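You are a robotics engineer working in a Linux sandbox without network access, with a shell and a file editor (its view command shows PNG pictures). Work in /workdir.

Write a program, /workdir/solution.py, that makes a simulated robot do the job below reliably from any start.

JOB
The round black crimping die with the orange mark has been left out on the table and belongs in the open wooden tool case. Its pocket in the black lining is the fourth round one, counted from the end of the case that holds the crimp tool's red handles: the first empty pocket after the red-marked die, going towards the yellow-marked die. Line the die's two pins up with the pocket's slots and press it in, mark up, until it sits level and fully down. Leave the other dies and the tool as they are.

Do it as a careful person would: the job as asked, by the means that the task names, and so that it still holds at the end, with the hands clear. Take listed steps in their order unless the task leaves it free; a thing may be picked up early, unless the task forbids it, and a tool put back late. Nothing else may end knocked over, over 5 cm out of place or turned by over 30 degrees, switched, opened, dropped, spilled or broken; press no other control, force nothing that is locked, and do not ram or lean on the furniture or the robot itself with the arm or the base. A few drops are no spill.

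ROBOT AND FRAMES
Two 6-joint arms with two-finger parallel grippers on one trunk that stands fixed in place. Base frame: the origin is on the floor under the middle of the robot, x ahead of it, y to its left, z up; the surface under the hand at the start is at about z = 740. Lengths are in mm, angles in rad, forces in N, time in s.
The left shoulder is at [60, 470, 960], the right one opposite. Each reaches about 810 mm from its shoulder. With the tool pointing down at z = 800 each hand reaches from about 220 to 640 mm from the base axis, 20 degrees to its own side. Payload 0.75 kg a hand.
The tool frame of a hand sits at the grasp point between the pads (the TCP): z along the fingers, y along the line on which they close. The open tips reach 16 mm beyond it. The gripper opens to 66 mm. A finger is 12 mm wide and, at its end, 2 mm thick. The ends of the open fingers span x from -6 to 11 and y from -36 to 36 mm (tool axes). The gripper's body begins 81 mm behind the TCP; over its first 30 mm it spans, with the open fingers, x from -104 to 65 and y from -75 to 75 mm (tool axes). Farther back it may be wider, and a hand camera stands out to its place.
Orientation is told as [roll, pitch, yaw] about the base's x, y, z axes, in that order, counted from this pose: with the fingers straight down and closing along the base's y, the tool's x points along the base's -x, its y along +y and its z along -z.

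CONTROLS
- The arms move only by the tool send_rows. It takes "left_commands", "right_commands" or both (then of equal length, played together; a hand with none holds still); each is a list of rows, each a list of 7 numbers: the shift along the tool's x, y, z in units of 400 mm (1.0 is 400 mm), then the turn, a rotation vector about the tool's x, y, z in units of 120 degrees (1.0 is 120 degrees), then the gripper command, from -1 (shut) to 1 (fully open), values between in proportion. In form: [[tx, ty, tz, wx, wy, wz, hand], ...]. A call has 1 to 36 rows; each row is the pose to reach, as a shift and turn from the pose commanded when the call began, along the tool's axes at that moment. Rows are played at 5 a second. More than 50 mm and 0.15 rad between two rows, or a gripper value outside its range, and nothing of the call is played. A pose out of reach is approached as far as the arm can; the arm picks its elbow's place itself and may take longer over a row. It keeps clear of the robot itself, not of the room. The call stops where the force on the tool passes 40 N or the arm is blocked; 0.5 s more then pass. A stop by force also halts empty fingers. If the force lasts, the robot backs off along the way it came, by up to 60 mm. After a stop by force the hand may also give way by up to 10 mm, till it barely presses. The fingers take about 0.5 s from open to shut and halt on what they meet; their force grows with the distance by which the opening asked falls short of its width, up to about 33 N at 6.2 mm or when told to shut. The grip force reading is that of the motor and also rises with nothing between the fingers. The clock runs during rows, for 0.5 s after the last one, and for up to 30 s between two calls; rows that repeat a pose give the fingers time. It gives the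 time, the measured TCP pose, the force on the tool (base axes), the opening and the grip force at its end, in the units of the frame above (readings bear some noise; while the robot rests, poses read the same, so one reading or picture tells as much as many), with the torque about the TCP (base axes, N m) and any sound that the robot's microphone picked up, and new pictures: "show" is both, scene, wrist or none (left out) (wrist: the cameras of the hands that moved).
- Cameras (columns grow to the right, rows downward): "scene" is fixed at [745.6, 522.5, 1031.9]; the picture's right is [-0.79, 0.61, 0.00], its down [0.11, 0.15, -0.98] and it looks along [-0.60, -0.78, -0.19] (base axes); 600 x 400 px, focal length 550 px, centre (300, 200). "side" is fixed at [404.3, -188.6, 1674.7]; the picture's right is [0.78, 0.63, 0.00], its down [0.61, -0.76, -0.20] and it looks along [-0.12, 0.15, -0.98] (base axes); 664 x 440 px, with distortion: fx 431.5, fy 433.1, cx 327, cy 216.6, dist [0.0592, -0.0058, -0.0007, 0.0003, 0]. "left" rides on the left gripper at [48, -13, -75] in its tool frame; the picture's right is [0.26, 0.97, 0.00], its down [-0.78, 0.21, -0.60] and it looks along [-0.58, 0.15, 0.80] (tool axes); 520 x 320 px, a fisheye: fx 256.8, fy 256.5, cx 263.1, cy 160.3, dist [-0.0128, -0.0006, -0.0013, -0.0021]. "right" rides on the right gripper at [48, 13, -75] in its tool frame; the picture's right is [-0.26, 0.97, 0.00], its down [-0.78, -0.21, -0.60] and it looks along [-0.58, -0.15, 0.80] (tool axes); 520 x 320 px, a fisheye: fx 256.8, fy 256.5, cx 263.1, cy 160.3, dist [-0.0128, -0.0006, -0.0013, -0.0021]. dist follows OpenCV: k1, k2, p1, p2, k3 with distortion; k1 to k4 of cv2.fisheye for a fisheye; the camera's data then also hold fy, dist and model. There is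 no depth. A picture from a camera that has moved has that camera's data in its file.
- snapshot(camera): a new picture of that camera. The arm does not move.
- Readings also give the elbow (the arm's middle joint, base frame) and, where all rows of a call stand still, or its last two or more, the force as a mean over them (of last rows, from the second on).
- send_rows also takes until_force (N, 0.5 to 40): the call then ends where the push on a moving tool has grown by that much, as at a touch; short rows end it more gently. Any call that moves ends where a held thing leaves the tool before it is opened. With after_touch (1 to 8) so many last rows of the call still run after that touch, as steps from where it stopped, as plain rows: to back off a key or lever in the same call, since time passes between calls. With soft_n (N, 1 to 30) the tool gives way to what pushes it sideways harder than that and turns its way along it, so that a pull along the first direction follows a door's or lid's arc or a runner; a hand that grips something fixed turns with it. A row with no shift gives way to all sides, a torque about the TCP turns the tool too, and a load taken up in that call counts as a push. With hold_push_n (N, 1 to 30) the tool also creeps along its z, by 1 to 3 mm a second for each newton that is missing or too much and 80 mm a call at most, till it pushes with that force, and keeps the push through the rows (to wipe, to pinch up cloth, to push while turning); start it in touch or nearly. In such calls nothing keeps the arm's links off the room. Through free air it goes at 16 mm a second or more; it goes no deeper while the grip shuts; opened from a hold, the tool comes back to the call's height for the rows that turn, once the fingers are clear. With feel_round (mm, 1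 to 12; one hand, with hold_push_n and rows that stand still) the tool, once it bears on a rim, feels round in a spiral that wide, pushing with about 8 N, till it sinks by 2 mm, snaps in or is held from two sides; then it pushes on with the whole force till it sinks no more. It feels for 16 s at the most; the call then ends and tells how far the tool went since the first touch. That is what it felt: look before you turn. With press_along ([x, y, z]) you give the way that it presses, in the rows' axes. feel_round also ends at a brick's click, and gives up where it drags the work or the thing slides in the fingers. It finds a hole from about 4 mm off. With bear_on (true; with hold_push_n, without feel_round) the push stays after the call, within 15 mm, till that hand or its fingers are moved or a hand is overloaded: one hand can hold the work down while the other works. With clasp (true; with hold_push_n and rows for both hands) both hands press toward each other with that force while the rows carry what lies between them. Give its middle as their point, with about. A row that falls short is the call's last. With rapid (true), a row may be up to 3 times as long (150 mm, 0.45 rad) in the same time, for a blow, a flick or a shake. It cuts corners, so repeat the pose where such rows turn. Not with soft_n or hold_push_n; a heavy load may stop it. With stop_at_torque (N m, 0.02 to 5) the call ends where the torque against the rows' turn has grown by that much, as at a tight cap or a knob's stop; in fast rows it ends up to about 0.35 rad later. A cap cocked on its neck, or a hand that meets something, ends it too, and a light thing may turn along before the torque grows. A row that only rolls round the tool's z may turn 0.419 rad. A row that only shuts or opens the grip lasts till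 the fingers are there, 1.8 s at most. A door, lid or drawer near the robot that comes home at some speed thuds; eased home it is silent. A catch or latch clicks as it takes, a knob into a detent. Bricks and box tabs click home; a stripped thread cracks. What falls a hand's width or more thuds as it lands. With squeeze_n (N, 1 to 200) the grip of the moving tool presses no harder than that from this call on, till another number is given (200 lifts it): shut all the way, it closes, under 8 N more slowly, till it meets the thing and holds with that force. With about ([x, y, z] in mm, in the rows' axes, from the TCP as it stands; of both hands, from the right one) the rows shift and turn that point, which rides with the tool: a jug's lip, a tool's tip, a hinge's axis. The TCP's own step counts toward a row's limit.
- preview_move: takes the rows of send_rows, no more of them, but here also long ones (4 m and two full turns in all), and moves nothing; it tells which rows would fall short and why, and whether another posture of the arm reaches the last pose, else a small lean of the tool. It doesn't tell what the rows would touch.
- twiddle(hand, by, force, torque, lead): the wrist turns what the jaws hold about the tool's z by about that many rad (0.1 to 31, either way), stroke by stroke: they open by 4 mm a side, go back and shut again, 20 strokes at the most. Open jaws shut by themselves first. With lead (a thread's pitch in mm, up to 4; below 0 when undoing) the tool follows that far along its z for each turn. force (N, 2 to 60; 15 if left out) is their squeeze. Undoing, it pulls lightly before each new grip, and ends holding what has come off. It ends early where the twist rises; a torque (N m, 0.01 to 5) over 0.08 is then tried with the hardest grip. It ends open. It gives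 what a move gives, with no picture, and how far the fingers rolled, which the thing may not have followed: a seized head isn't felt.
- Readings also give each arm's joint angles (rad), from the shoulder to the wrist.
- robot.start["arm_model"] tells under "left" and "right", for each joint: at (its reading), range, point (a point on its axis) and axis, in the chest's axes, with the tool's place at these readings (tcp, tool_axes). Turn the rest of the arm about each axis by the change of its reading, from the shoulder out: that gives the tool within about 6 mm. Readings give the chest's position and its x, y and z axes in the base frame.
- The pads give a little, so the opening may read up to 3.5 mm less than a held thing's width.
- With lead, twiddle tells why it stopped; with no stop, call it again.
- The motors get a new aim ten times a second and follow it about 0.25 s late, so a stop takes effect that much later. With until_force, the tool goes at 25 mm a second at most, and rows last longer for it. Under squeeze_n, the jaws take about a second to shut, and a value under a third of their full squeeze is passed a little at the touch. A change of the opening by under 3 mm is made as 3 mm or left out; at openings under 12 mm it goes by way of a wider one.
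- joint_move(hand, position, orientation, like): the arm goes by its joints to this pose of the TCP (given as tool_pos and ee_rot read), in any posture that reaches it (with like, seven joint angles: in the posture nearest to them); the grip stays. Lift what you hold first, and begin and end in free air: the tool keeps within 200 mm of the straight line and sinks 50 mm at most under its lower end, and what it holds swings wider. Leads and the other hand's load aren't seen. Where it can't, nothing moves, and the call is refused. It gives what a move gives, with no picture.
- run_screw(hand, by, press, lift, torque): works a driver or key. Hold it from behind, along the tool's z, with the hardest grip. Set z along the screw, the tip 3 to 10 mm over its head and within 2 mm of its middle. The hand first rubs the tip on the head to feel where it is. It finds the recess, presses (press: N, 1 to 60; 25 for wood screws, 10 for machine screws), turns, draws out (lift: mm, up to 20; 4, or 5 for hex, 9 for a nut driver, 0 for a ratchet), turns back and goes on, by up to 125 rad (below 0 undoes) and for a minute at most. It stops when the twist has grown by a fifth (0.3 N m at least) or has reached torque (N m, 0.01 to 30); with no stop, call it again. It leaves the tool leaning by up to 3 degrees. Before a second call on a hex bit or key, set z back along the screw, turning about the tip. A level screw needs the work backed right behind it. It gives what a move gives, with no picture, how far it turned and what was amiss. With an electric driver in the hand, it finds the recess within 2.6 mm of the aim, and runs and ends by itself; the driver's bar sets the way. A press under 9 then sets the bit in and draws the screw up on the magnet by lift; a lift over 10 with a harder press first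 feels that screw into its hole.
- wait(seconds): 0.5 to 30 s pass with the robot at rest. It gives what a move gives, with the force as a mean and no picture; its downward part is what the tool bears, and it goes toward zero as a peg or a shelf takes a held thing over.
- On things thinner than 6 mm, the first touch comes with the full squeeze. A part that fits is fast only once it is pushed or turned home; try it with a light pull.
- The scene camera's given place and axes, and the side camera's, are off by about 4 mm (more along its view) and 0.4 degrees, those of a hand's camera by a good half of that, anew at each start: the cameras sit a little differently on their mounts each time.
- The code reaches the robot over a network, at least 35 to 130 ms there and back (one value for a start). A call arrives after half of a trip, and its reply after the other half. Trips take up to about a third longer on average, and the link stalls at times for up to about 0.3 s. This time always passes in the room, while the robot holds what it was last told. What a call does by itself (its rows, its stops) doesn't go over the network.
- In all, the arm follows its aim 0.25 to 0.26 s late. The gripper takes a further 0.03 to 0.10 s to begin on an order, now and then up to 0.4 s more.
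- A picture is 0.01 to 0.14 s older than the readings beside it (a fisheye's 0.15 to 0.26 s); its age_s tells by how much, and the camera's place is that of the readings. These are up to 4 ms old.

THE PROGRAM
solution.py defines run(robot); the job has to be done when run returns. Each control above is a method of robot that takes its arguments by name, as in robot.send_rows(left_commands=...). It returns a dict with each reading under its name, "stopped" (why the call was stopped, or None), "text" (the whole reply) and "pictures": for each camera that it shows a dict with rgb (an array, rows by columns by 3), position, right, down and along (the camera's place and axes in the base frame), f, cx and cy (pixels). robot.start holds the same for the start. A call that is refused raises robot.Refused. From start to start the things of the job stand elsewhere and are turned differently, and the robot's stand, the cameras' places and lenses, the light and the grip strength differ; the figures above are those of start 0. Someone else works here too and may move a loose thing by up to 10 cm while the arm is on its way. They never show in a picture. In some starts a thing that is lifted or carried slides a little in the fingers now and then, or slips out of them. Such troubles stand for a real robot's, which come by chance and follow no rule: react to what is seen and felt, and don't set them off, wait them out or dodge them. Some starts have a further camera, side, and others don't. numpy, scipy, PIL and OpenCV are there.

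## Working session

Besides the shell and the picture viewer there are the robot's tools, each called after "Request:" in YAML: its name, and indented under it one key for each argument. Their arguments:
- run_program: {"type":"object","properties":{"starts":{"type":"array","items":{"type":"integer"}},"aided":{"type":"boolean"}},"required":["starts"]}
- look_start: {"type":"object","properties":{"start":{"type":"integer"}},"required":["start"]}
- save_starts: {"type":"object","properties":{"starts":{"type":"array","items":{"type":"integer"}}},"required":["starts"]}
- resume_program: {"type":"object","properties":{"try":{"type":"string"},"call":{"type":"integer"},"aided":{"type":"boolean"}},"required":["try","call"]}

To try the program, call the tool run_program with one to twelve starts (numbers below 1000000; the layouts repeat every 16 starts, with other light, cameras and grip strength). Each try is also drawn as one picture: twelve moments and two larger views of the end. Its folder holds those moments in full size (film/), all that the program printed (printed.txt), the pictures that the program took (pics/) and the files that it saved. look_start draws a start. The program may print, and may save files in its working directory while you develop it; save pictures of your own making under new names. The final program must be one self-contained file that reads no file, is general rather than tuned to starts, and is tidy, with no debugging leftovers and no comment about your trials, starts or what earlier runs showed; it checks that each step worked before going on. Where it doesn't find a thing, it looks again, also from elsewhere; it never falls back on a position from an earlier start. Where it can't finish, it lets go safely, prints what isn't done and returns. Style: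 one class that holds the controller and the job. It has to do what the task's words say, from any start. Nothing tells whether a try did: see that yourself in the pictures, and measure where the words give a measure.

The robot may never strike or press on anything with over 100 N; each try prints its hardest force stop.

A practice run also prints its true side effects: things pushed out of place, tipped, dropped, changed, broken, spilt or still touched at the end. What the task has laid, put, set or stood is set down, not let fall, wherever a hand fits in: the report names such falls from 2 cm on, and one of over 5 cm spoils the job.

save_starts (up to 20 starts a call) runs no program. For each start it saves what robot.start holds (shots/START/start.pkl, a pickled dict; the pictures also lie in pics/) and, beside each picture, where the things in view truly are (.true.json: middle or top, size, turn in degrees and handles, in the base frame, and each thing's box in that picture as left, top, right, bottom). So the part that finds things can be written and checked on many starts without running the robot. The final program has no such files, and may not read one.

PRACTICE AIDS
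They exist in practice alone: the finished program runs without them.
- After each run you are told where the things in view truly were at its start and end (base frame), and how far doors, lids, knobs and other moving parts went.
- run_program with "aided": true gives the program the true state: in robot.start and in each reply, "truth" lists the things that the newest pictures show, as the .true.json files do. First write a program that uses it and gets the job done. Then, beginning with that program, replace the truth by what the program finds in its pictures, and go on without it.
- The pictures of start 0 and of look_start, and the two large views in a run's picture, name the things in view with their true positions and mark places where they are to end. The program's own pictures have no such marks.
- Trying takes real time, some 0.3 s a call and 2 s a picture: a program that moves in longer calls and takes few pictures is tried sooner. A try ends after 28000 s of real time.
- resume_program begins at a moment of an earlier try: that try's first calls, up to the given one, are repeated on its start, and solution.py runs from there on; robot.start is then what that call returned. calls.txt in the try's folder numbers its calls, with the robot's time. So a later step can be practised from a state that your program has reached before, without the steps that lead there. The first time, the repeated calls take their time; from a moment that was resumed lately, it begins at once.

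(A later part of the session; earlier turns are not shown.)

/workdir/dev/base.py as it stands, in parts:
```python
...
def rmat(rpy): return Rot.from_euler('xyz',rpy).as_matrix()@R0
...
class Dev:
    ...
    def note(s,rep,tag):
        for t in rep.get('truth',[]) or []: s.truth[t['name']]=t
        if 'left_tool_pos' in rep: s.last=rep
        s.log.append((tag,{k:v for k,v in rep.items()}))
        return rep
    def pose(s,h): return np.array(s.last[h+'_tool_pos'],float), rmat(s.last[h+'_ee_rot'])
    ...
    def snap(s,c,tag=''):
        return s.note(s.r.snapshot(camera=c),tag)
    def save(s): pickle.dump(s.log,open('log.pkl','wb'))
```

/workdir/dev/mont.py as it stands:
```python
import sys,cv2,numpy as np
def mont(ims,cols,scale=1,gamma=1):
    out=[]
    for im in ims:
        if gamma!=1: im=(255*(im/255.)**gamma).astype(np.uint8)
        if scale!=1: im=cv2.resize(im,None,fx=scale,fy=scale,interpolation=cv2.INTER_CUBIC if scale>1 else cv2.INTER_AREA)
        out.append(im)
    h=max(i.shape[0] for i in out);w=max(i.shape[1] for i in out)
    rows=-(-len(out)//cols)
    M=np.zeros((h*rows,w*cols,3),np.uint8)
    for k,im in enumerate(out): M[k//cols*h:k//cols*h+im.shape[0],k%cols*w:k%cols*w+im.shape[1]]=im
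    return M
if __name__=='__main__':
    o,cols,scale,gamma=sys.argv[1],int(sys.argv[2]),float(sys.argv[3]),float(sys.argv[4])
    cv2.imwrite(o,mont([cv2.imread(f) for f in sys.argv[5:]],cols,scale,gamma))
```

View /workdir/pics/m.png

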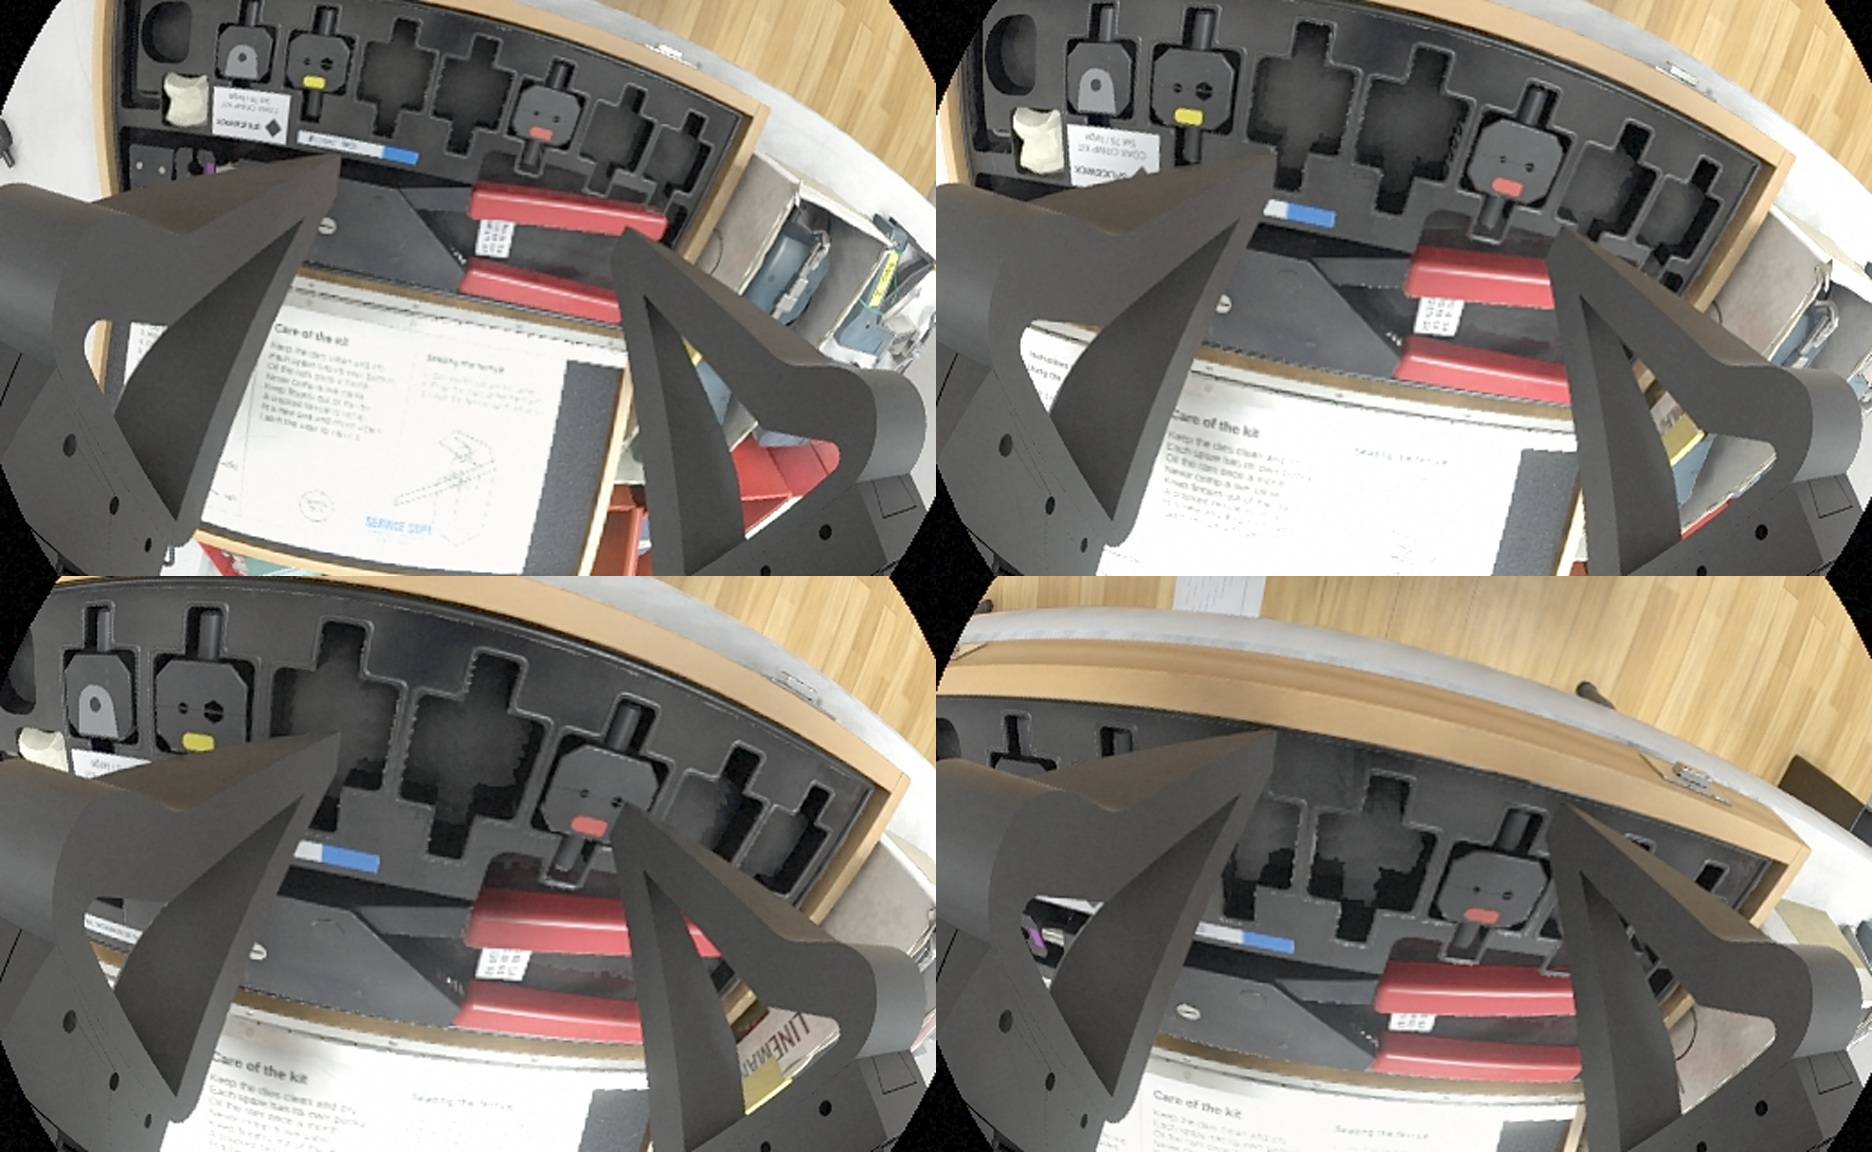

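View /workdir/pics/m2.png

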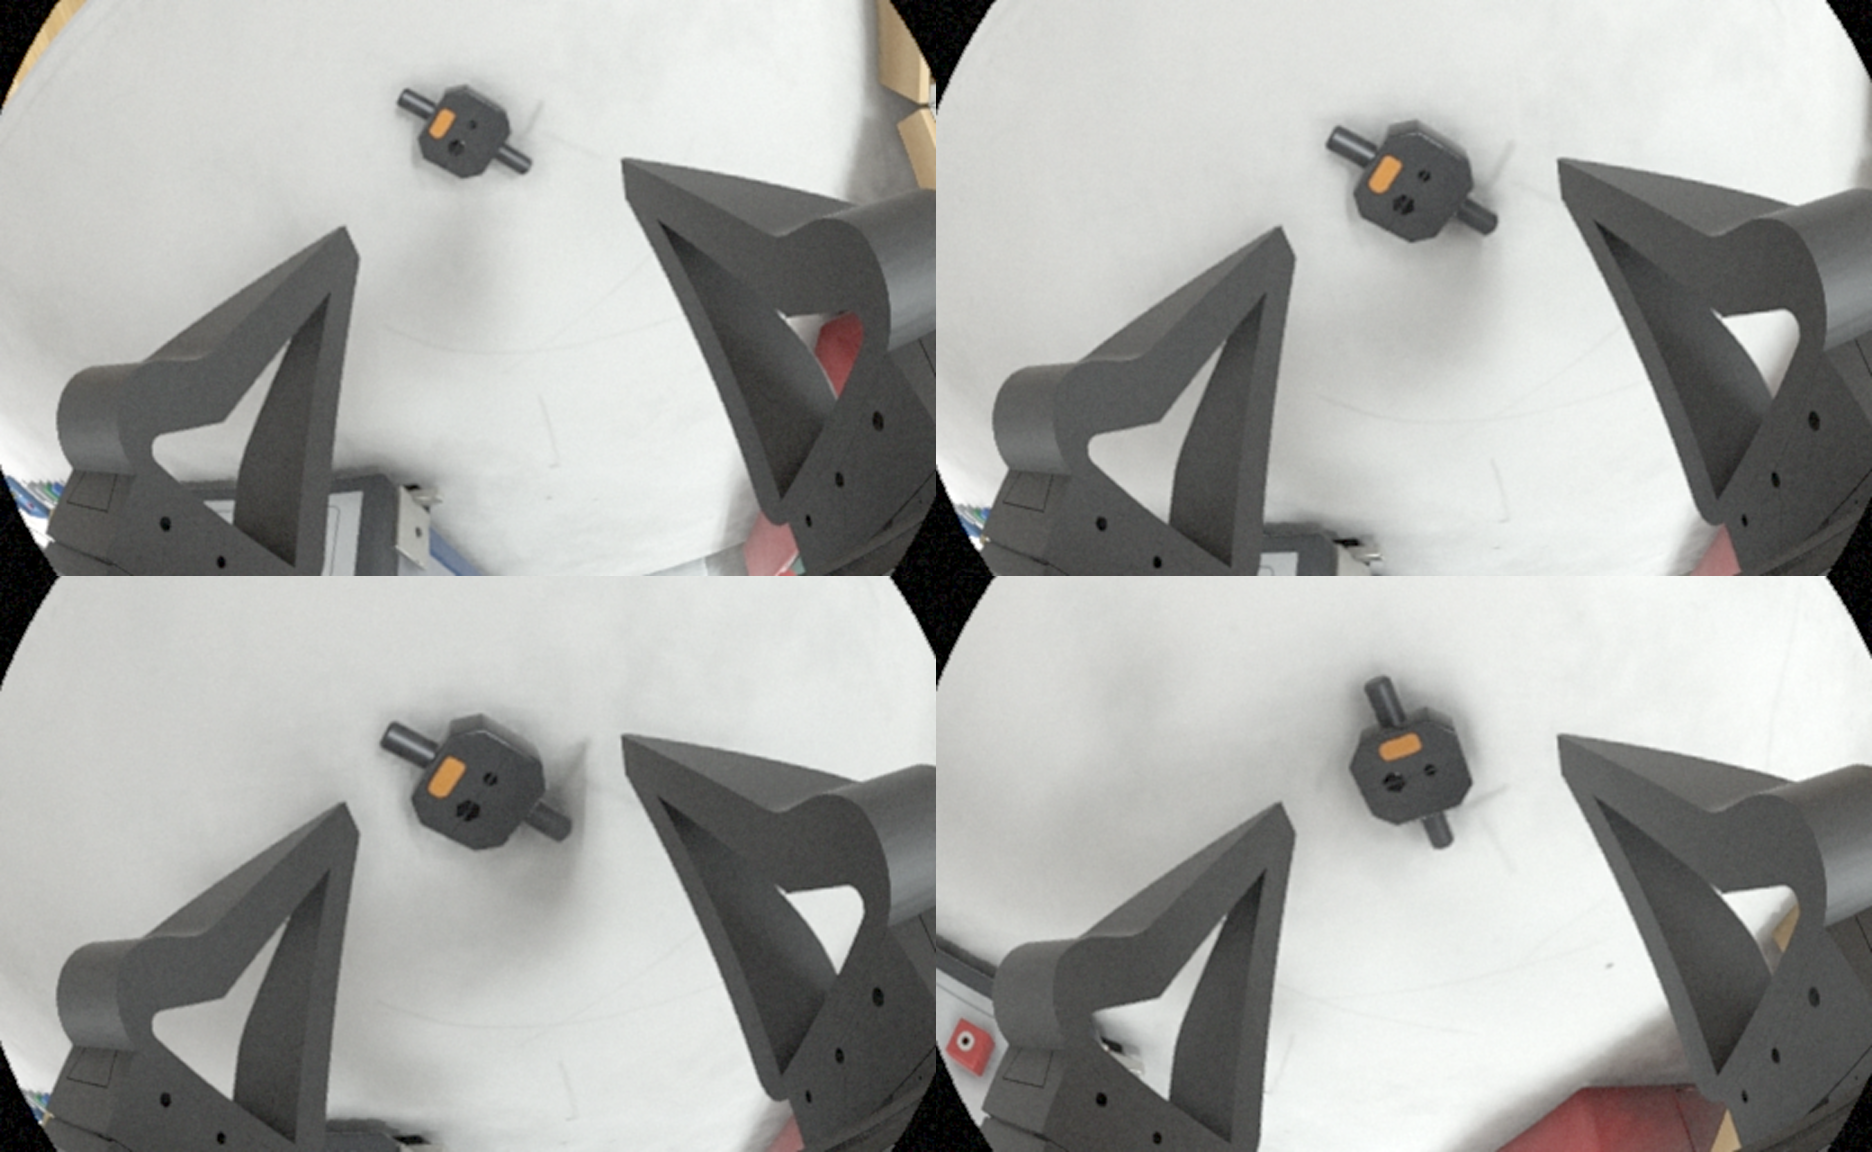

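```bash
cd /workdir; cat runs/002_start0/calls.txt | head -8; cat > dev/kin.py <<'E'
import numpy as np
from scipy.spatial.transform import Rotation as Rot
class Arm:
    def __init__(s,m,chest):
        k=[0,1,3,4,5,6]; s.k=k
        s.at=np.array(m['at'])[k]; s.pt=np.array(m['point'])[k]+chest; s.ax=np.array(m['axis'])[k]; s.ax/=np.linalg.norm(s.ax,axis=1)[:,None]
        s.tcp=np.array(m['tcp'])+chest; s.R=Rot.from_matrix(np.array(m['tool_axes']).T).as_matrix(); s.range=np.array(m['range'])[k]
    def fk(s,q):
        R=np.eye(3);t=np.zeros(3);A=[];P=[]
        for a,p,d in zip(s.ax,s.pt,q-s.at):
            A.append(R@a);P.append(R@p+t)
            r=Rot.from_rotvec(a*d).as_matrix()
            t=t+R@(p-r@p);R=R@r
        p=R@s.tcp+t;A=np.array(A);P=np.array(P)
        return p,R@s.R,np.vstack([np.cross(A,p-P).T,A.T])
    def ik(s,p,R,q):
        q=np.array(q,float)
        for i in range(30):
            p0,R0,J=s.fk(q)
            e=np.r_[p-p0,Rot.from_matrix(R@R0.T).as_rotvec()]
            d=np.linalg.solve(J,e); q+=d*min(1,0.3/max(abs(d).max(),1e-9))
            if abs(d).max()<1e-7:break
        return q
E
cat > dev/a1.py <<'E'
import pickle,sys; sys.path.insert(0,'dev')
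from base import *; from kin import *
np.set_printoptions(suppress=True,linewidth=200,precision=2)
L=pickle.load(open('runs/002_start0/log.pkl','rb'))
s=L[0][1]
for h in ['left','right']:
  A=Arm(s['arm_model'][h],np.array(s['chest position']))
  prev=None
  for tag,r in L:
    if h+'_tool_pos' not in r: continue
    q=np.array(r[h+'_joint angles'])[A.k]
    if prev is not None and np.allclose(q,prev,atol=.004): continue
    p,R,J=A.fk(q)
    J2=J.copy();J2[:3]/=1000
    tau=J2.T@np.r_[r[h+'_ft_force'],r[h+'_moment']]
    print(h,r['time'],p-r[h+'_tool_pos'],'dq',(q-prev)*1000 if prev is not None else '','tau',tau)
    prev=q
E
python3 dev/a1.py
```

```text
1 2.0 s send_rows
2 2.8 s send_rows
3 2.9 s snapshot
4 4.1 s send_rows
5 4.9 s send_rows
6 4.9 s snapshot
7 6.0 s send_rows
8 6.8 s send_rows
left 0.0 [-0.32 -0.09 -0.29] dq  tau [ 0.08 -0.1  -0.26 -0.01 -0.15  0.  ]
left 2.0 [-0.45  0.56 -0.28] dq [-189.  245.  121.    3. -382. -190.] tau [-0.35 -0.52  1.68 -0.16  1.89  0.05]
left 2.8 [0.12 0.15 0.02] dq [ -3.  15.  -2.   0. -10.  -2.] tau [ 0.   -0.48  2.13  0.04  2.28  0.02]
left 4.1 [ 0.04 -0.01 -0.29] dq [   0.   84.   87.  -10. -180.    6.] tau [-0.32 -2.58 -2.05 -0.01 -0.35  0.03]
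left 4.9 [ 0.    0.51 -0.1 ] dq [ 0.  2.  5.  0. -2.  1.] tau [-0.68 -2.62 -1.92 -0.33 -0.4  -0.03]
left 6.0 [-0.23  0.9  -0.43] dq [  0.  56.  18.   8. -59.  -1.] tau [-0.43 -2.59 -1.88 -0.2  -0.18  0.01]
left 6.8 [-0.04  0.43 -0.2 ] dq [  0.   1.   7.  -1. -14.  -2.] tau [-0.49 -2.92 -2.39 -0.03 -0.44  0.09]
left 7.8 [ 0.01  0.29 -0.11] dq [ 52. -41. 136.  -7. -68.  64.] tau [-1.54 -0.58 -6.14 -0.32 -4.    0.2 ]
left 8.6 [-0.08  0.14 -0.18] dq [ 19. -34.  14.   7.  -5.  -3.] tau [-0.39  0.53 -4.74 -0.24 -3.85 -0.02]
left 9.9 [0.52 0.22 0.43] dq [   2.  203. -473.    3.  233.    0.] tau [-0.34  2.07  5.69 -0.26  4.17 -0.06]
left 10.7 [0.19 0.25 0.32] dq [  0.  42. -25.  -3.  11.   7.] tau [ 0.04 -0.34  2.35  0.09  2.6   0.02]
left 11.8 [-0.1  -0.08 -0.04] dq [  44.  288. -555.   -2.  274.   51.] tau [-0.55  2.39  4.36 -0.09  4.72 -0.04]
left 12.8 [-0.14  0.4  -0.49] dq [  2.  19. -41.   0.  19.   3.] tau [-0.63 -1.99 -1.44 -0.16 -0.64 -0.04]
left 14.7 [ 0.27  0.07 -0.41] dq [-192. -574. 1186.    3. -583. -197.] tau [ 0.18  0.46 -4.51 -0.02 -3.1  -0.02]
left 15.5 [ 0.03  0.34 -0.2 ] dq [-11. -37.  16.   0.  -9. -11.] tau [-0.12  0.14 -4.94  0.08 -3.23  0.07]
left 17.2 [-0.33 -0.47  0.42] dq [ -38.  396. -780.  322.  728.  -69.] tau [ 2.41  3.18  6.42 -0.17  4.98 -0.01]
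left 18.0 [-0.21  0.09 -0.4 ] dq [-2. 32.  0.  5. -1.  0.] tau [ 2.45  2.41  5.9  -0.13  4.9  -0.04]
left 19.7 [0.09 0.21 0.05] dq [  47. -529.  619. -313. -430.   82.] tau [-0.32 -0.07 -4.58  0.01 -3.26 -0.01]
left 21.7 [-0.02 -0.18 -0.22] dq [ 4. -4.  7. -7. -5.  3.] tau [-0.42 -0.35 -4.97 -0.05 -3.4   0.01]
left 29.9 [ 0.06  0.15 -0.16] dq [ 0. -5.  4.  0. -2.  0.] tau [-0.31  1.07 -2.62 -0.09 -2.34 -0.02]
right 0.0 [-0.11  0.24  0.13] dq  tau [-0.12  0.05  0.31 -0.07  0.18  0.01]
right 21.7 [-0.34  0.68 -0.04] dq [ 103.  365.   33.    0. -403.  107.] tau [-0.02  1.4   5.53  0.07  3.57  0.  ]
right 22.5 [ 0.07 -0.06 -0.41] dq [  0.   9.  -4.   2. -10.   1.] tau [ 0.05  1.3   5.4  -0.13  3.53 -0.06]
right 23.8 [-0.09  0.19 -0.39] dq [  -2.  110.   61.    0. -187.   -5.] tau [ 0.04 -2.97 -2.57 -0.06 -0.38 -0.02]
right 24.5 [-0.48  0.5  -0.31] dq [ 0.  3. 14.  2. -5. -2.] tau [ 0.29 -2.32 -2.33  0.   -0.81 -0.02]
right 25.6 [ 0.15 -0.24 -0.23] dq [ -2.  77.  23.   0. -91.   0.] tau [ 0.45 -2.65 -2.34  0.19 -0.37  0.01]
right 26.4 [0.47 0.04 0.15] dq [ 0.  3.  0. -2. -7.  2.] tau [-0.68 -2.21 -1.79 -0.14 -0.16  0.04]
right 27.3 [-0.69  0.67 -0.09] dq [  2.  32.   2.   0. -31.   0.] tau [ 0.19 -1.8  -0.96  0.16  0.22  0.04]
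right 28.1 [-0.22  0.13 -0.42] dq [ 0.  3.  0.  0. -6.  2.] tau [ 0.05 -2.26 -2.31  0.06 -0.5   0.02]
right 29.9 [-0.54  0.29 -0.54] dq [   3.   -1.    3.   -7.   28. -634.] tau [ 0.08  1.65 -2.24 -0.01 -2.26 -0.01]
right 30.7 [-0.49  0.36 -0.34] dq [  0. -35.   0.   7.  14. -19.] tau [ 0.36  3.4   1.44  0.16 -0.48  0.04]
right 32.8 [-0.24  0.4  -0.13] dq [  79. -128.  300. -548. -495. 1220.] tau [ 0.36  1.54 -3.42 -0.16 -1.69  0.06]
right 33.6 [-0.27  0.25  0.14] dq [  7.  -1.   6. -12.  -2.   9.] tau [ 0.42  0.81 -3.36 -0.3  -1.66 -0.06]
```

```bash
cd /workdir; cat > dev/e2.py <<'E'
class Dev2(Dev):
    def __init__(s,robot):
        super().__init__(robot)
        s.cmd={h:(s.pose(h)[0],rmat([0,0,0])) for h in ('left','right')}
    def cgo(s,h,p,R,step=30,astep=0.12,hold=0,grip=None,tag='',**kw):
        p0,R1=s.cmd[h]
        t=R1.T@(np.asarray(p,float)-p0); w=Rot.from_matrix(R1.T@R).as_rotvec()
        n=int(max(1,np.ceil(np.linalg.norm(t)/step),np.ceil(np.linalg.norm(w)/astep)))
        if grip is not None: s.grip[h]=grip
        rows=[[*(t*k/n/400),*(w*k/n/np.radians(120)),s.grip[h]] for k in range(1,n+1)]
        rows+=[rows[-1]]*hold
        rows=[[float(v) for v in r] for r in rows]
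        s.cmd[h]=(np.asarray(p,float),R)
        rep=s.r.send_rows(**{h+'_commands':rows},**kw)
        rep['cmd']=(h,)+s.cmd[h]
        if rep['stopped']: print('STOP',rep['stopped'])
        return s.note(rep,tag)
E
cat > dev/e2r.py <<'E'
def run(robot):
    d=Dev2(robot); rng=np.random.default_rng(0)
    try:
        P=np.array(d.truth['fourth die pocket']['top']); D=np.array(d.truth['orange marked die']['centre'])
        I=rmat([0,0,0])
        d.cgo('left',P+[0,0,150],I)
        for off,r in [((0,0,130),(0,0,0)),((-40,0,130),(0,0,0)),((-30,0,80),(0,0,0)),((-10,0,70),(0,0,0)),((-30,70,80),(0,0,0)),((0,90,80),(0,0.3,0)),((-30,-60,80),(0,0,0)),((-20,-100,80),(-0.25,0,0)),((-20,-140,90),(-0.5,0,0)),((-20,-60,80),(-0.2,0,0.8)),((-20,-40,80),(-0.2,0,-0.8)),((-20,0,80),(0,0,-1.5)),((-20,0,80),(0,0.4,0)),((-20,0,80),(0,-0.4,0)),((0,-60,80),(-0.3,0.4,0))]:
            d.cgo('left',P+off,rmat(r),hold=1); d.snap('left')
        for g in [0.5,0,-0.09,-0.5,-1]:
            d.cgo('left',P+[-20,0,70],I,grip=g,hold=3); d.snap('left'); print(g,d.last['left_opening'])
        A=Arm(robot.start['arm_model']['left'],np.array(robot.start['chest position']))
        q0=A.ik(P+[0,0,110],I,np.array(d.last['left_joint angles'])[A.k])
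        for j in range(6):
            for v in [-0.05,0,0.005,0.01,0.015,0.02,0.03,0.05,0.045,0.04,0.035,0.03,0.025,0.02,0.01,0,-0.01]:
                q=q0.copy(); q[j]+=v
                p,R,J=A.fk(q); d.cgo('left',p,R,tag=f'j{j}')
        d.cgo('left',P+[-50,100,200],I,grip=1)
        for off,r in [((0,0,150),(0,0,0)),((0,0,70),(0,0,0)),((0,0,60),(0,0,1.0)),((0,0,60),(0,0,-1.0)),((0,0,60),(0,-0.5,0)),((0,0,60),(0,-0.5,0.9))]:
            d.cgo('right',D+off,rmat(r),hold=1); d.snap('right')
        for g in [0,-1]:
            d.cgo('right',D+[0,0,70],I,grip=g,hold=3); d.snap('right')
        d.cgo('right',D+[0,0,110],rmat((0,-0.5,0.9)),grip=1)
        for off in [(0,-200,110),(0,-140,90),(0,-100,80)]:
            d.cgo('right',P+off,rmat((0,-0.5,0.9)),hold=1); d.snap('right')
    finally: d.save()
E
cat dev/base.py dev/kin.py dev/e2.py dev/e2r.py > solution.py
```

```text
(no output)
```

Request:
run_program:
  starts: [1]
  aided: true

```text
start 1: the program ran to its end; ended at 148 s after 167 calls; force stops 0; side effects: none; picture: runs/003_start1/film.png
truly, at the start (base frame, mm): orange marked die middle [513.0, -208.0, 746.0], turned 55.0 degrees; fourth die pocket top [390.0, 177.0, 751.0], turned -90.0 degrees; red marked die middle [391.0, 213.0, 757.0], turned -90.0 degrees; yellow marked die middle [390.0, 102.0, 757.0], turned -90.0 degrees; crimp tool case middle [427.0, 145.0, 755.0], turned -90.0 degrees; crimp tool handle middle [439.0, 233.0, 759.0], turned to -0.0 degrees (shut 0.0, open 13.0); crimp gauge middle [466.0, 210.0, 753.0], turned -84.0 degrees; crimp tool middle [472.0, 145.0, 759.0], turned -90.0 degrees; locator die middle [382.0, 63.0, 757.0], turned -90.0 degrees; instruction sheet middle [586.0,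 134.0, 824.0], its own corners [[642.0, -8.0, 876.0], [641.0, 276.0, 876.0], [530.0, 276.0, 772.0], [530.0, -8.0, 773.0]], 76% lying open; case lid middle [592.0, 144.0, 821.0], turned to 137.0 degrees (shut 0.0, open 137.0); crimp ram middle [455.0, 46.0, 758.0], slid to -0.0 (shut 0.0, open 4.0); spare screw packet middle [417.0, 28.0, 757.0], turned -90.0 degrees; test phone plug middle [416.0, 342.0, 749.0], turned -90.0 degrees; small hex key middle [393.0, -2.0, 752.0], turned -90.0 degrees; test phone cord middle [425.0, 379.0, 769.0]
truly, at the end (base frame, mm): orange marked die middle [513.0, -208.0, 746.0], turned 55.0 degrees; fourth die pocket top [390.0, 177.0, 751.0], turned -90.0 degrees; locator die middle [382.0, 63.0, 757.0], turned -90.0 degrees; yellow marked die middle [390.0, 102.0, 757.0], turned -90.0 degrees; spare screw packet middle [417.0, 28.0, 757.0], turned -90.0 degrees; crimp ram middle [455.0, 46.0, 758.0], slid to -0.0 (shut 0.0, open 4.0); small hex key middle [393.0, -2.0, 752.0], turned -90.0 degrees; crimp tool case middle [427.0, 145.0, 755.0], turned -90.0 degrees; crimp tool middle [472.0, 145.0, 759.0], turned -90.0 degrees; red marked die middle [391.0, 213.0, 757.0], turned -90.0 degrees; crimp gauge middle [466.0, 210.0, 753.0], turned -84.0 degrees; crimp tool handle middle [439.0, 233.0, 759.0], turned to -0.0 degrees (shut 0.0, open 13.0); instruction sheet middle [586.0, 134.0, 824.0], its own corners [[642.0, -8.0, 876.0], [641.0, 276.0, 876.0], [530.0, 276.0, 772.0], [530.0, -8.0, 773.0]], 76% lying open; case lid middle [592.0, 144.0, 821.0], turned to 137.0 degrees (shut 0.0, open 137.0); test phone plug middle [416.0, 342.0, 749.0], turned -90.0 degrees; test phone cord middle [425.0, 379.0, 769.0]
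truly, parts that move: crimp tool handle turns from 0 (shut) to 13 (open) degrees: -0 at the start, -0 to -0 on the way, -0 at the end; case lid turns from 0 (shut) to 137 (open) degrees: 137 at the start, 137 to 137 on the way, 137 at the end; crimp ram slides from 0 (shut) to 4 (open) mm: -0 at the start, -0 to -0 on the way, -0 at the end; phone hook switch slides from 0 (shut) to 8 (open) mm: 0 at the start, 0 to 0 on the way, 0 at the end; hash key slides from 0 (shut) to 2 (open) mm: -0 at the start, -0 to -0 on the way, -0 at the end; carton lid turns from 0 (shut) to 240 (open) degrees: 238.7 at the start, 238.7 to 238.7 on the way, 238.7 at the end; zero key slides from 0 (shut) to 2 (open) mm: -0 at the start, -0 to -0 on the way, -0 at the end; second case latch turns from 0 (shut) to 110 (open) degrees: 84 at the start, 84 to 84 on the way, 84 at the end
0.5 49.9
0 33.1
-0.09 29.9
-0.5 17.1
-1 0.0
```

```bash
cd /workdir; cat > dev/a2.py <<'E'
import pickle,sys; sys.path.insert(0,'dev')
from base import *; from kin import *
np.set_printoptions(suppress=True,linewidth=200,precision=0)
L=pickle.load(open('runs/003_start1/log.pkl','rb'))
s=L[0][1]
for h in ['left','right']:
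  A=Arm(s['arm_model'][h],np.array(s['chest position']))
  prev=A.at; pc=A.at
  for tag,r in L:
    if 'cmd' not in r or r['cmd'][0]!=h: continue
    q=np.array(r[h+'_joint angles'])[A.k]
    qc=A.ik(r['cmd'][1],r['cmd'][2],q)
    if tag in('j0','j1','j2','j3','j4','j5'):
        j=int(tag[1]); print(tag,'%+.0f'%((qc-pc)[j]*1000),'>%+.0f'%((q-prev)[j]*1000),'(%+.0f)'%((qc-q)[j]*1000),end='; ' if abs((qc-pc)[j]+0.01)>1e-4 or abs(qc[j]-A.ik(np.array([390,177,861.]),rmat([0,0,0]),q)[j]+0.01)>1e-3 else '\n')
    else: print(h,tag,'dqc',(qc-pc)*1000,'dq',(q-prev)*1000,'qc-q',(qc-q)*1000)
    prev=q;pc=qc
E
python3 dev/a2.py | sed 's/; j[0-9]/;/g'
```

```text
left  dqc [ -25.   65.  164.   -0. -243.  -24.] dq [ -25.   61.  143.    1. -218.  -28.] qc-q [ -0.   4.  22.  -1. -25.   4.]
left  dqc [  0.  27.  29.   0. -56.  -0.] dq [ -3.  30.  26.   0. -56.  -2.] qc-q [  3.   2.  24.  -1. -25.   5.]
left  dqc [ 64. -85. 136.   0. -51.  64.] dq [ 61. -54. 142.   1. -54.  58.] qc-q [  6. -29.  18.  -2. -22.  12.]
left  dqc [ -17.  108.   20.    0. -128.  -17.] dq [ -13.   69.   23.    0. -127.  -13.] qc-q [  2.  10.  15.  -2. -23.   8.]
left  dqc [-32.  58. -60.  -0.   3. -32.] dq [-34.  56. -44.   0.  -2. -33.] qc-q [  4.  12.  -1.  -2. -18.   9.]
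left  dqc [-102. -175.  259.   -0.  -84. -102.] dq [-102. -141.  248.    0.  -85. -103.] qc-q [  4. -22.  10.  -2. -17.   9.]
left  dqc [-158.  186. -283.  146.  369. -226.] dq [-155.  152. -267.  142.  363. -218.] qc-q [  1.  12.  -7.   1. -12.   1.]
left  dqc [ 385.   51. -128. -145. -195.  453.] dq [ 384.   45. -115. -140. -196.  449.] qc-q [  2.  18. -19.  -4. -11.   6.]
left  dqc [ -30.    9.    7.  225. -191. -166.] dq [ -24.   18.   -9.  213. -181. -150.] qc-q [ -4.  10.  -3.   8. -21. -10.]
left  dqc [  -9.    2.   29.  322. -164. -252.] dq [  -9.    0.   15.  302. -164. -236.] qc-q [ -4.  11.  11.  28. -20. -27.]
left  dqc [  30.  -95.  129. -571.   73. 1226.] dq [  24.  -58.  130. -546.   66. 1196.] qc-q [  2. -26.  10.   2. -13.   3.]
left  dqc [ -123.    70.  -125.   257.   281. -1862.] dq [ -120.    33.  -109.   262.   279. -1854.] qc-q [ -1.  11.  -6.  -2. -11.  -6.]
left  dqc [  23.  -87.  139. -234.  -78. -553.] dq [  19.  -51.  121. -229.  -71. -562.] qc-q [  3. -25.  12.  -8. -18.   4.]
left  dqc [-110.  195. -290.  243.  427. 1303.] dq [-103.  161. -272.  229.  419. 1306.] qc-q [ -4.   9.  -6.   6. -10.   0.]
left  dqc [ 253. -295.  533. -789. -753.  759.] dq [ 246. -267.  518. -768. -747.  741.] qc-q [  3. -19.   9. -15. -16.  18.]
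left  dqc [-272.  351. -607. 1051.  626. -836.] dq [-267.  325. -593. 1029.  619. -813.] qc-q [-2.  7. -5.  7. -9. -5.]
left  dqc [ 128. -231.  372. -503. -326.  274.] dq [ 124. -199.  354. -492. -316.  260.] qc-q [  3. -25.  12.  -4. -19.   8.]
left  dqc [-0.  0. -0. -0.  0. -0.] dq [ 0. -2.  3.  0. -5.  0.] qc-q [  3. -23.   9.  -4. -14.   8.]
left  dqc [ 0. -0.  0. -0. -0.  0.] dq [ 0.  0.  0. -2.  2.  2.] qc-q [  3. -23.   9.  -2. -16.   6.]
left  dqc [ 0.  0. -0. -0.  0.  0.] dq [ 0. -2.  2.  0. -4.  0.] qc-q [  3. -21.   7.  -2. -12.   6.]
left  dqc [-0. -0.  0. -0.  0.  0.] dq [ 2.  0.  0. -1.  0.  3.] qc-q [  1. -21.   7.  -1. -12.   3.]
j0 -81 >-79 (-1); +50 >+47 (+2); +5 >+7 (-0); +5 >+4 (+1); +5 >+3 (+3); +5 >+7 (+1); +10 >+11 (-0); +20 >+19 (+1); -5 >+0 (-4); -5 >-5 (-4); -5 >-7 (-2); -5 >-4 (-3); -5 >-9 (+1); -5 >-3 (-1); -10 >-9 (-2); -10 >-10 (-2); -10 >-9 (-3)
j1 -50 >-37 (-28); +50 >+11 (+11); +5 >+7 (+9); +5 >+5 (+9); +5 >+3 (+11); +5 >+4 (+12); +10 >+9 (+13); +20 >+20 (+13); -5 >+2 (+6); -5 >+0 (+1); -5 >+0 (-4); -5 >+0 (-9); -5 >+0 (-14); -5 >+0 (-19); -10 >-2 (-27); -10 >-5 (-32); -10 >-14 (-28)
j2 -50 >-40 (-3); +50 >+40 (+7); +5 >+4 (+8); +5 >+9 (+4); +5 >+1 (+8); +5 >+7 (+6); +10 >+7 (+9); +20 >+14 (+15); -5 >+4 (+6); -5 >+0 (+1); -5 >+0 (-4); -5 >-9 (-0); -5 >-2 (-3); -5 >-5 (-3); -10 >-7 (-6); -10 >-14 (-2); -10 >-7 (-5)
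j3 -50 >-38 (-11); +50 >+33 (+6); +5 >+3 (+8); +5 >+7 (+6); +5 >+7 (+4); +5 >+5 (+4); +10 >+7 (+7); +20 >+21 (+6); -5 >+2 (-1); -5 >-2 (-4); -5 >-8 (-1); -5 >-2 (-4); -5 >-11 (+2); -5 >+0 (-3); -10 >-10 (-3); -10 >-11 (-2); -10 >-12 (-0)
j4 -50 >-42 (-24); +50 >+37 (-11); +5 >+0 (-6); +5 >+14 (-15); +5 >+0 (-10); +5 >+0 (-5); +10 >+17 (-12); +20 >+16 (-8); -5 >+0 (-13); -5 >+0 (-18); -5 >-2 (-21); -5 >-12 (-14); -5 >+0 (-19); -5 >+0 (-24); -10 >-12 (-22); -10 >-11 (-21); -10 >-10 (-21)
j5 -50 >-47 (+0); +50 >+47 (+3); +5 >+2 (+6); +5 >+12 (-1); +5 >+0 (+4); +5 >+0 (+9); +10 >+15 (+4); +20 >+20 (+4); -5 >+0 (-1); -5 >-11 (+5); -5 >+0 (+0); -5 >-3 (-2); -5 >-2 (-5); -5 >-4 (-6); -10 >-19 (+3); -10 >-3 (-4); -10 >-12 (-2)
left  dqc [-123. -428.  289.   -0.  139. -112.] dq [-117. -416.  277.   -2.  138. -110.] qc-q [ -4. -20.  13.   3. -10.  -4.]
right  dqc [-186.  525. -370.    1. -163. -191.] dq [-186.  517. -367.   -2. -149. -186.] qc-q [  0.   7.  -2.   2. -14.  -6.]
right  dqc [   0.   98.  100.    0. -198.   -0.] dq [   0.   96.   94.    0. -198.    0.] qc-q [  0.   9.   4.   2. -14.  -6.]
right  dqc [   0.   15.    7.   -1.  -22. -999.] dq [   0.   19.   10.    5.  -26. -998.] qc-q [  0.   6.   1.  -4. -11.  -7.]
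right  dqc [  -0.    0.   -0.    1.   -1. 1999.] dq [   0.    2.    2.    0.   -2. 1991.] qc-q [-0.  4. -1. -2. -9.  1.]
right  dqc [ 108. -186.  456. -600. -606. -419.] dq [ 104. -152.  450. -589. -602. -422.] qc-q [  4. -29.   5. -13. -13.   4.]
right  dqc [ -189.   -18.    36.  1116.   -86. -1987.] dq [ -181.   -42.    53.  1099.  -101. -1969.] qc-q [ -3.  -6. -12.   4.   2. -14.]
right  dqc [  80.  188. -499. -517.  715. 1406.] dq [  73.  175. -505. -508.  721. 1389.] qc-q [ 4.  7. -6. -5. -4.  3.]
right  dqc [0. 0. 0. 0. 0. 0.] dq [0. 0. 0. 0. 0. 0.] qc-q [ 4.  7. -6. -5. -4.  3.]
right  dqc [  -80.  -289.   473.   413.  -601. -1288.] dq [  -71.  -255.   465.   393.  -597. -1262.] qc-q [ -5. -27.   2.  15.  -9. -23.]
right  dqc [ 498.   59. -124. -452.  -17.  834.] dq [ 493.   23. -110. -452.  -23.  831.] qc-q [ -0.   9. -12.  15.  -2. -19.]
right  dqc [  69.  184. -262.  -52.   83.  102.] dq [  69.  188. -271.  -49.   88.   98.] qc-q [  0.   5.  -3.  11.  -8. -16.]
right  dqc [  39.  137. -227.  -18.   93.   43.] dq [  36.  141. -230.  -17.   96.   38.] qc-q [  3.   1.   0.  10. -11. -11.]
```

```bash
cd /workdir; F=($(ls runs/003_start1/pics/*_left.png)); echo ${#F[@]}; python3 dev/mont.py pics/m.png 4 1 0.6 ${F[@]:1:20}
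```

```text
21
```

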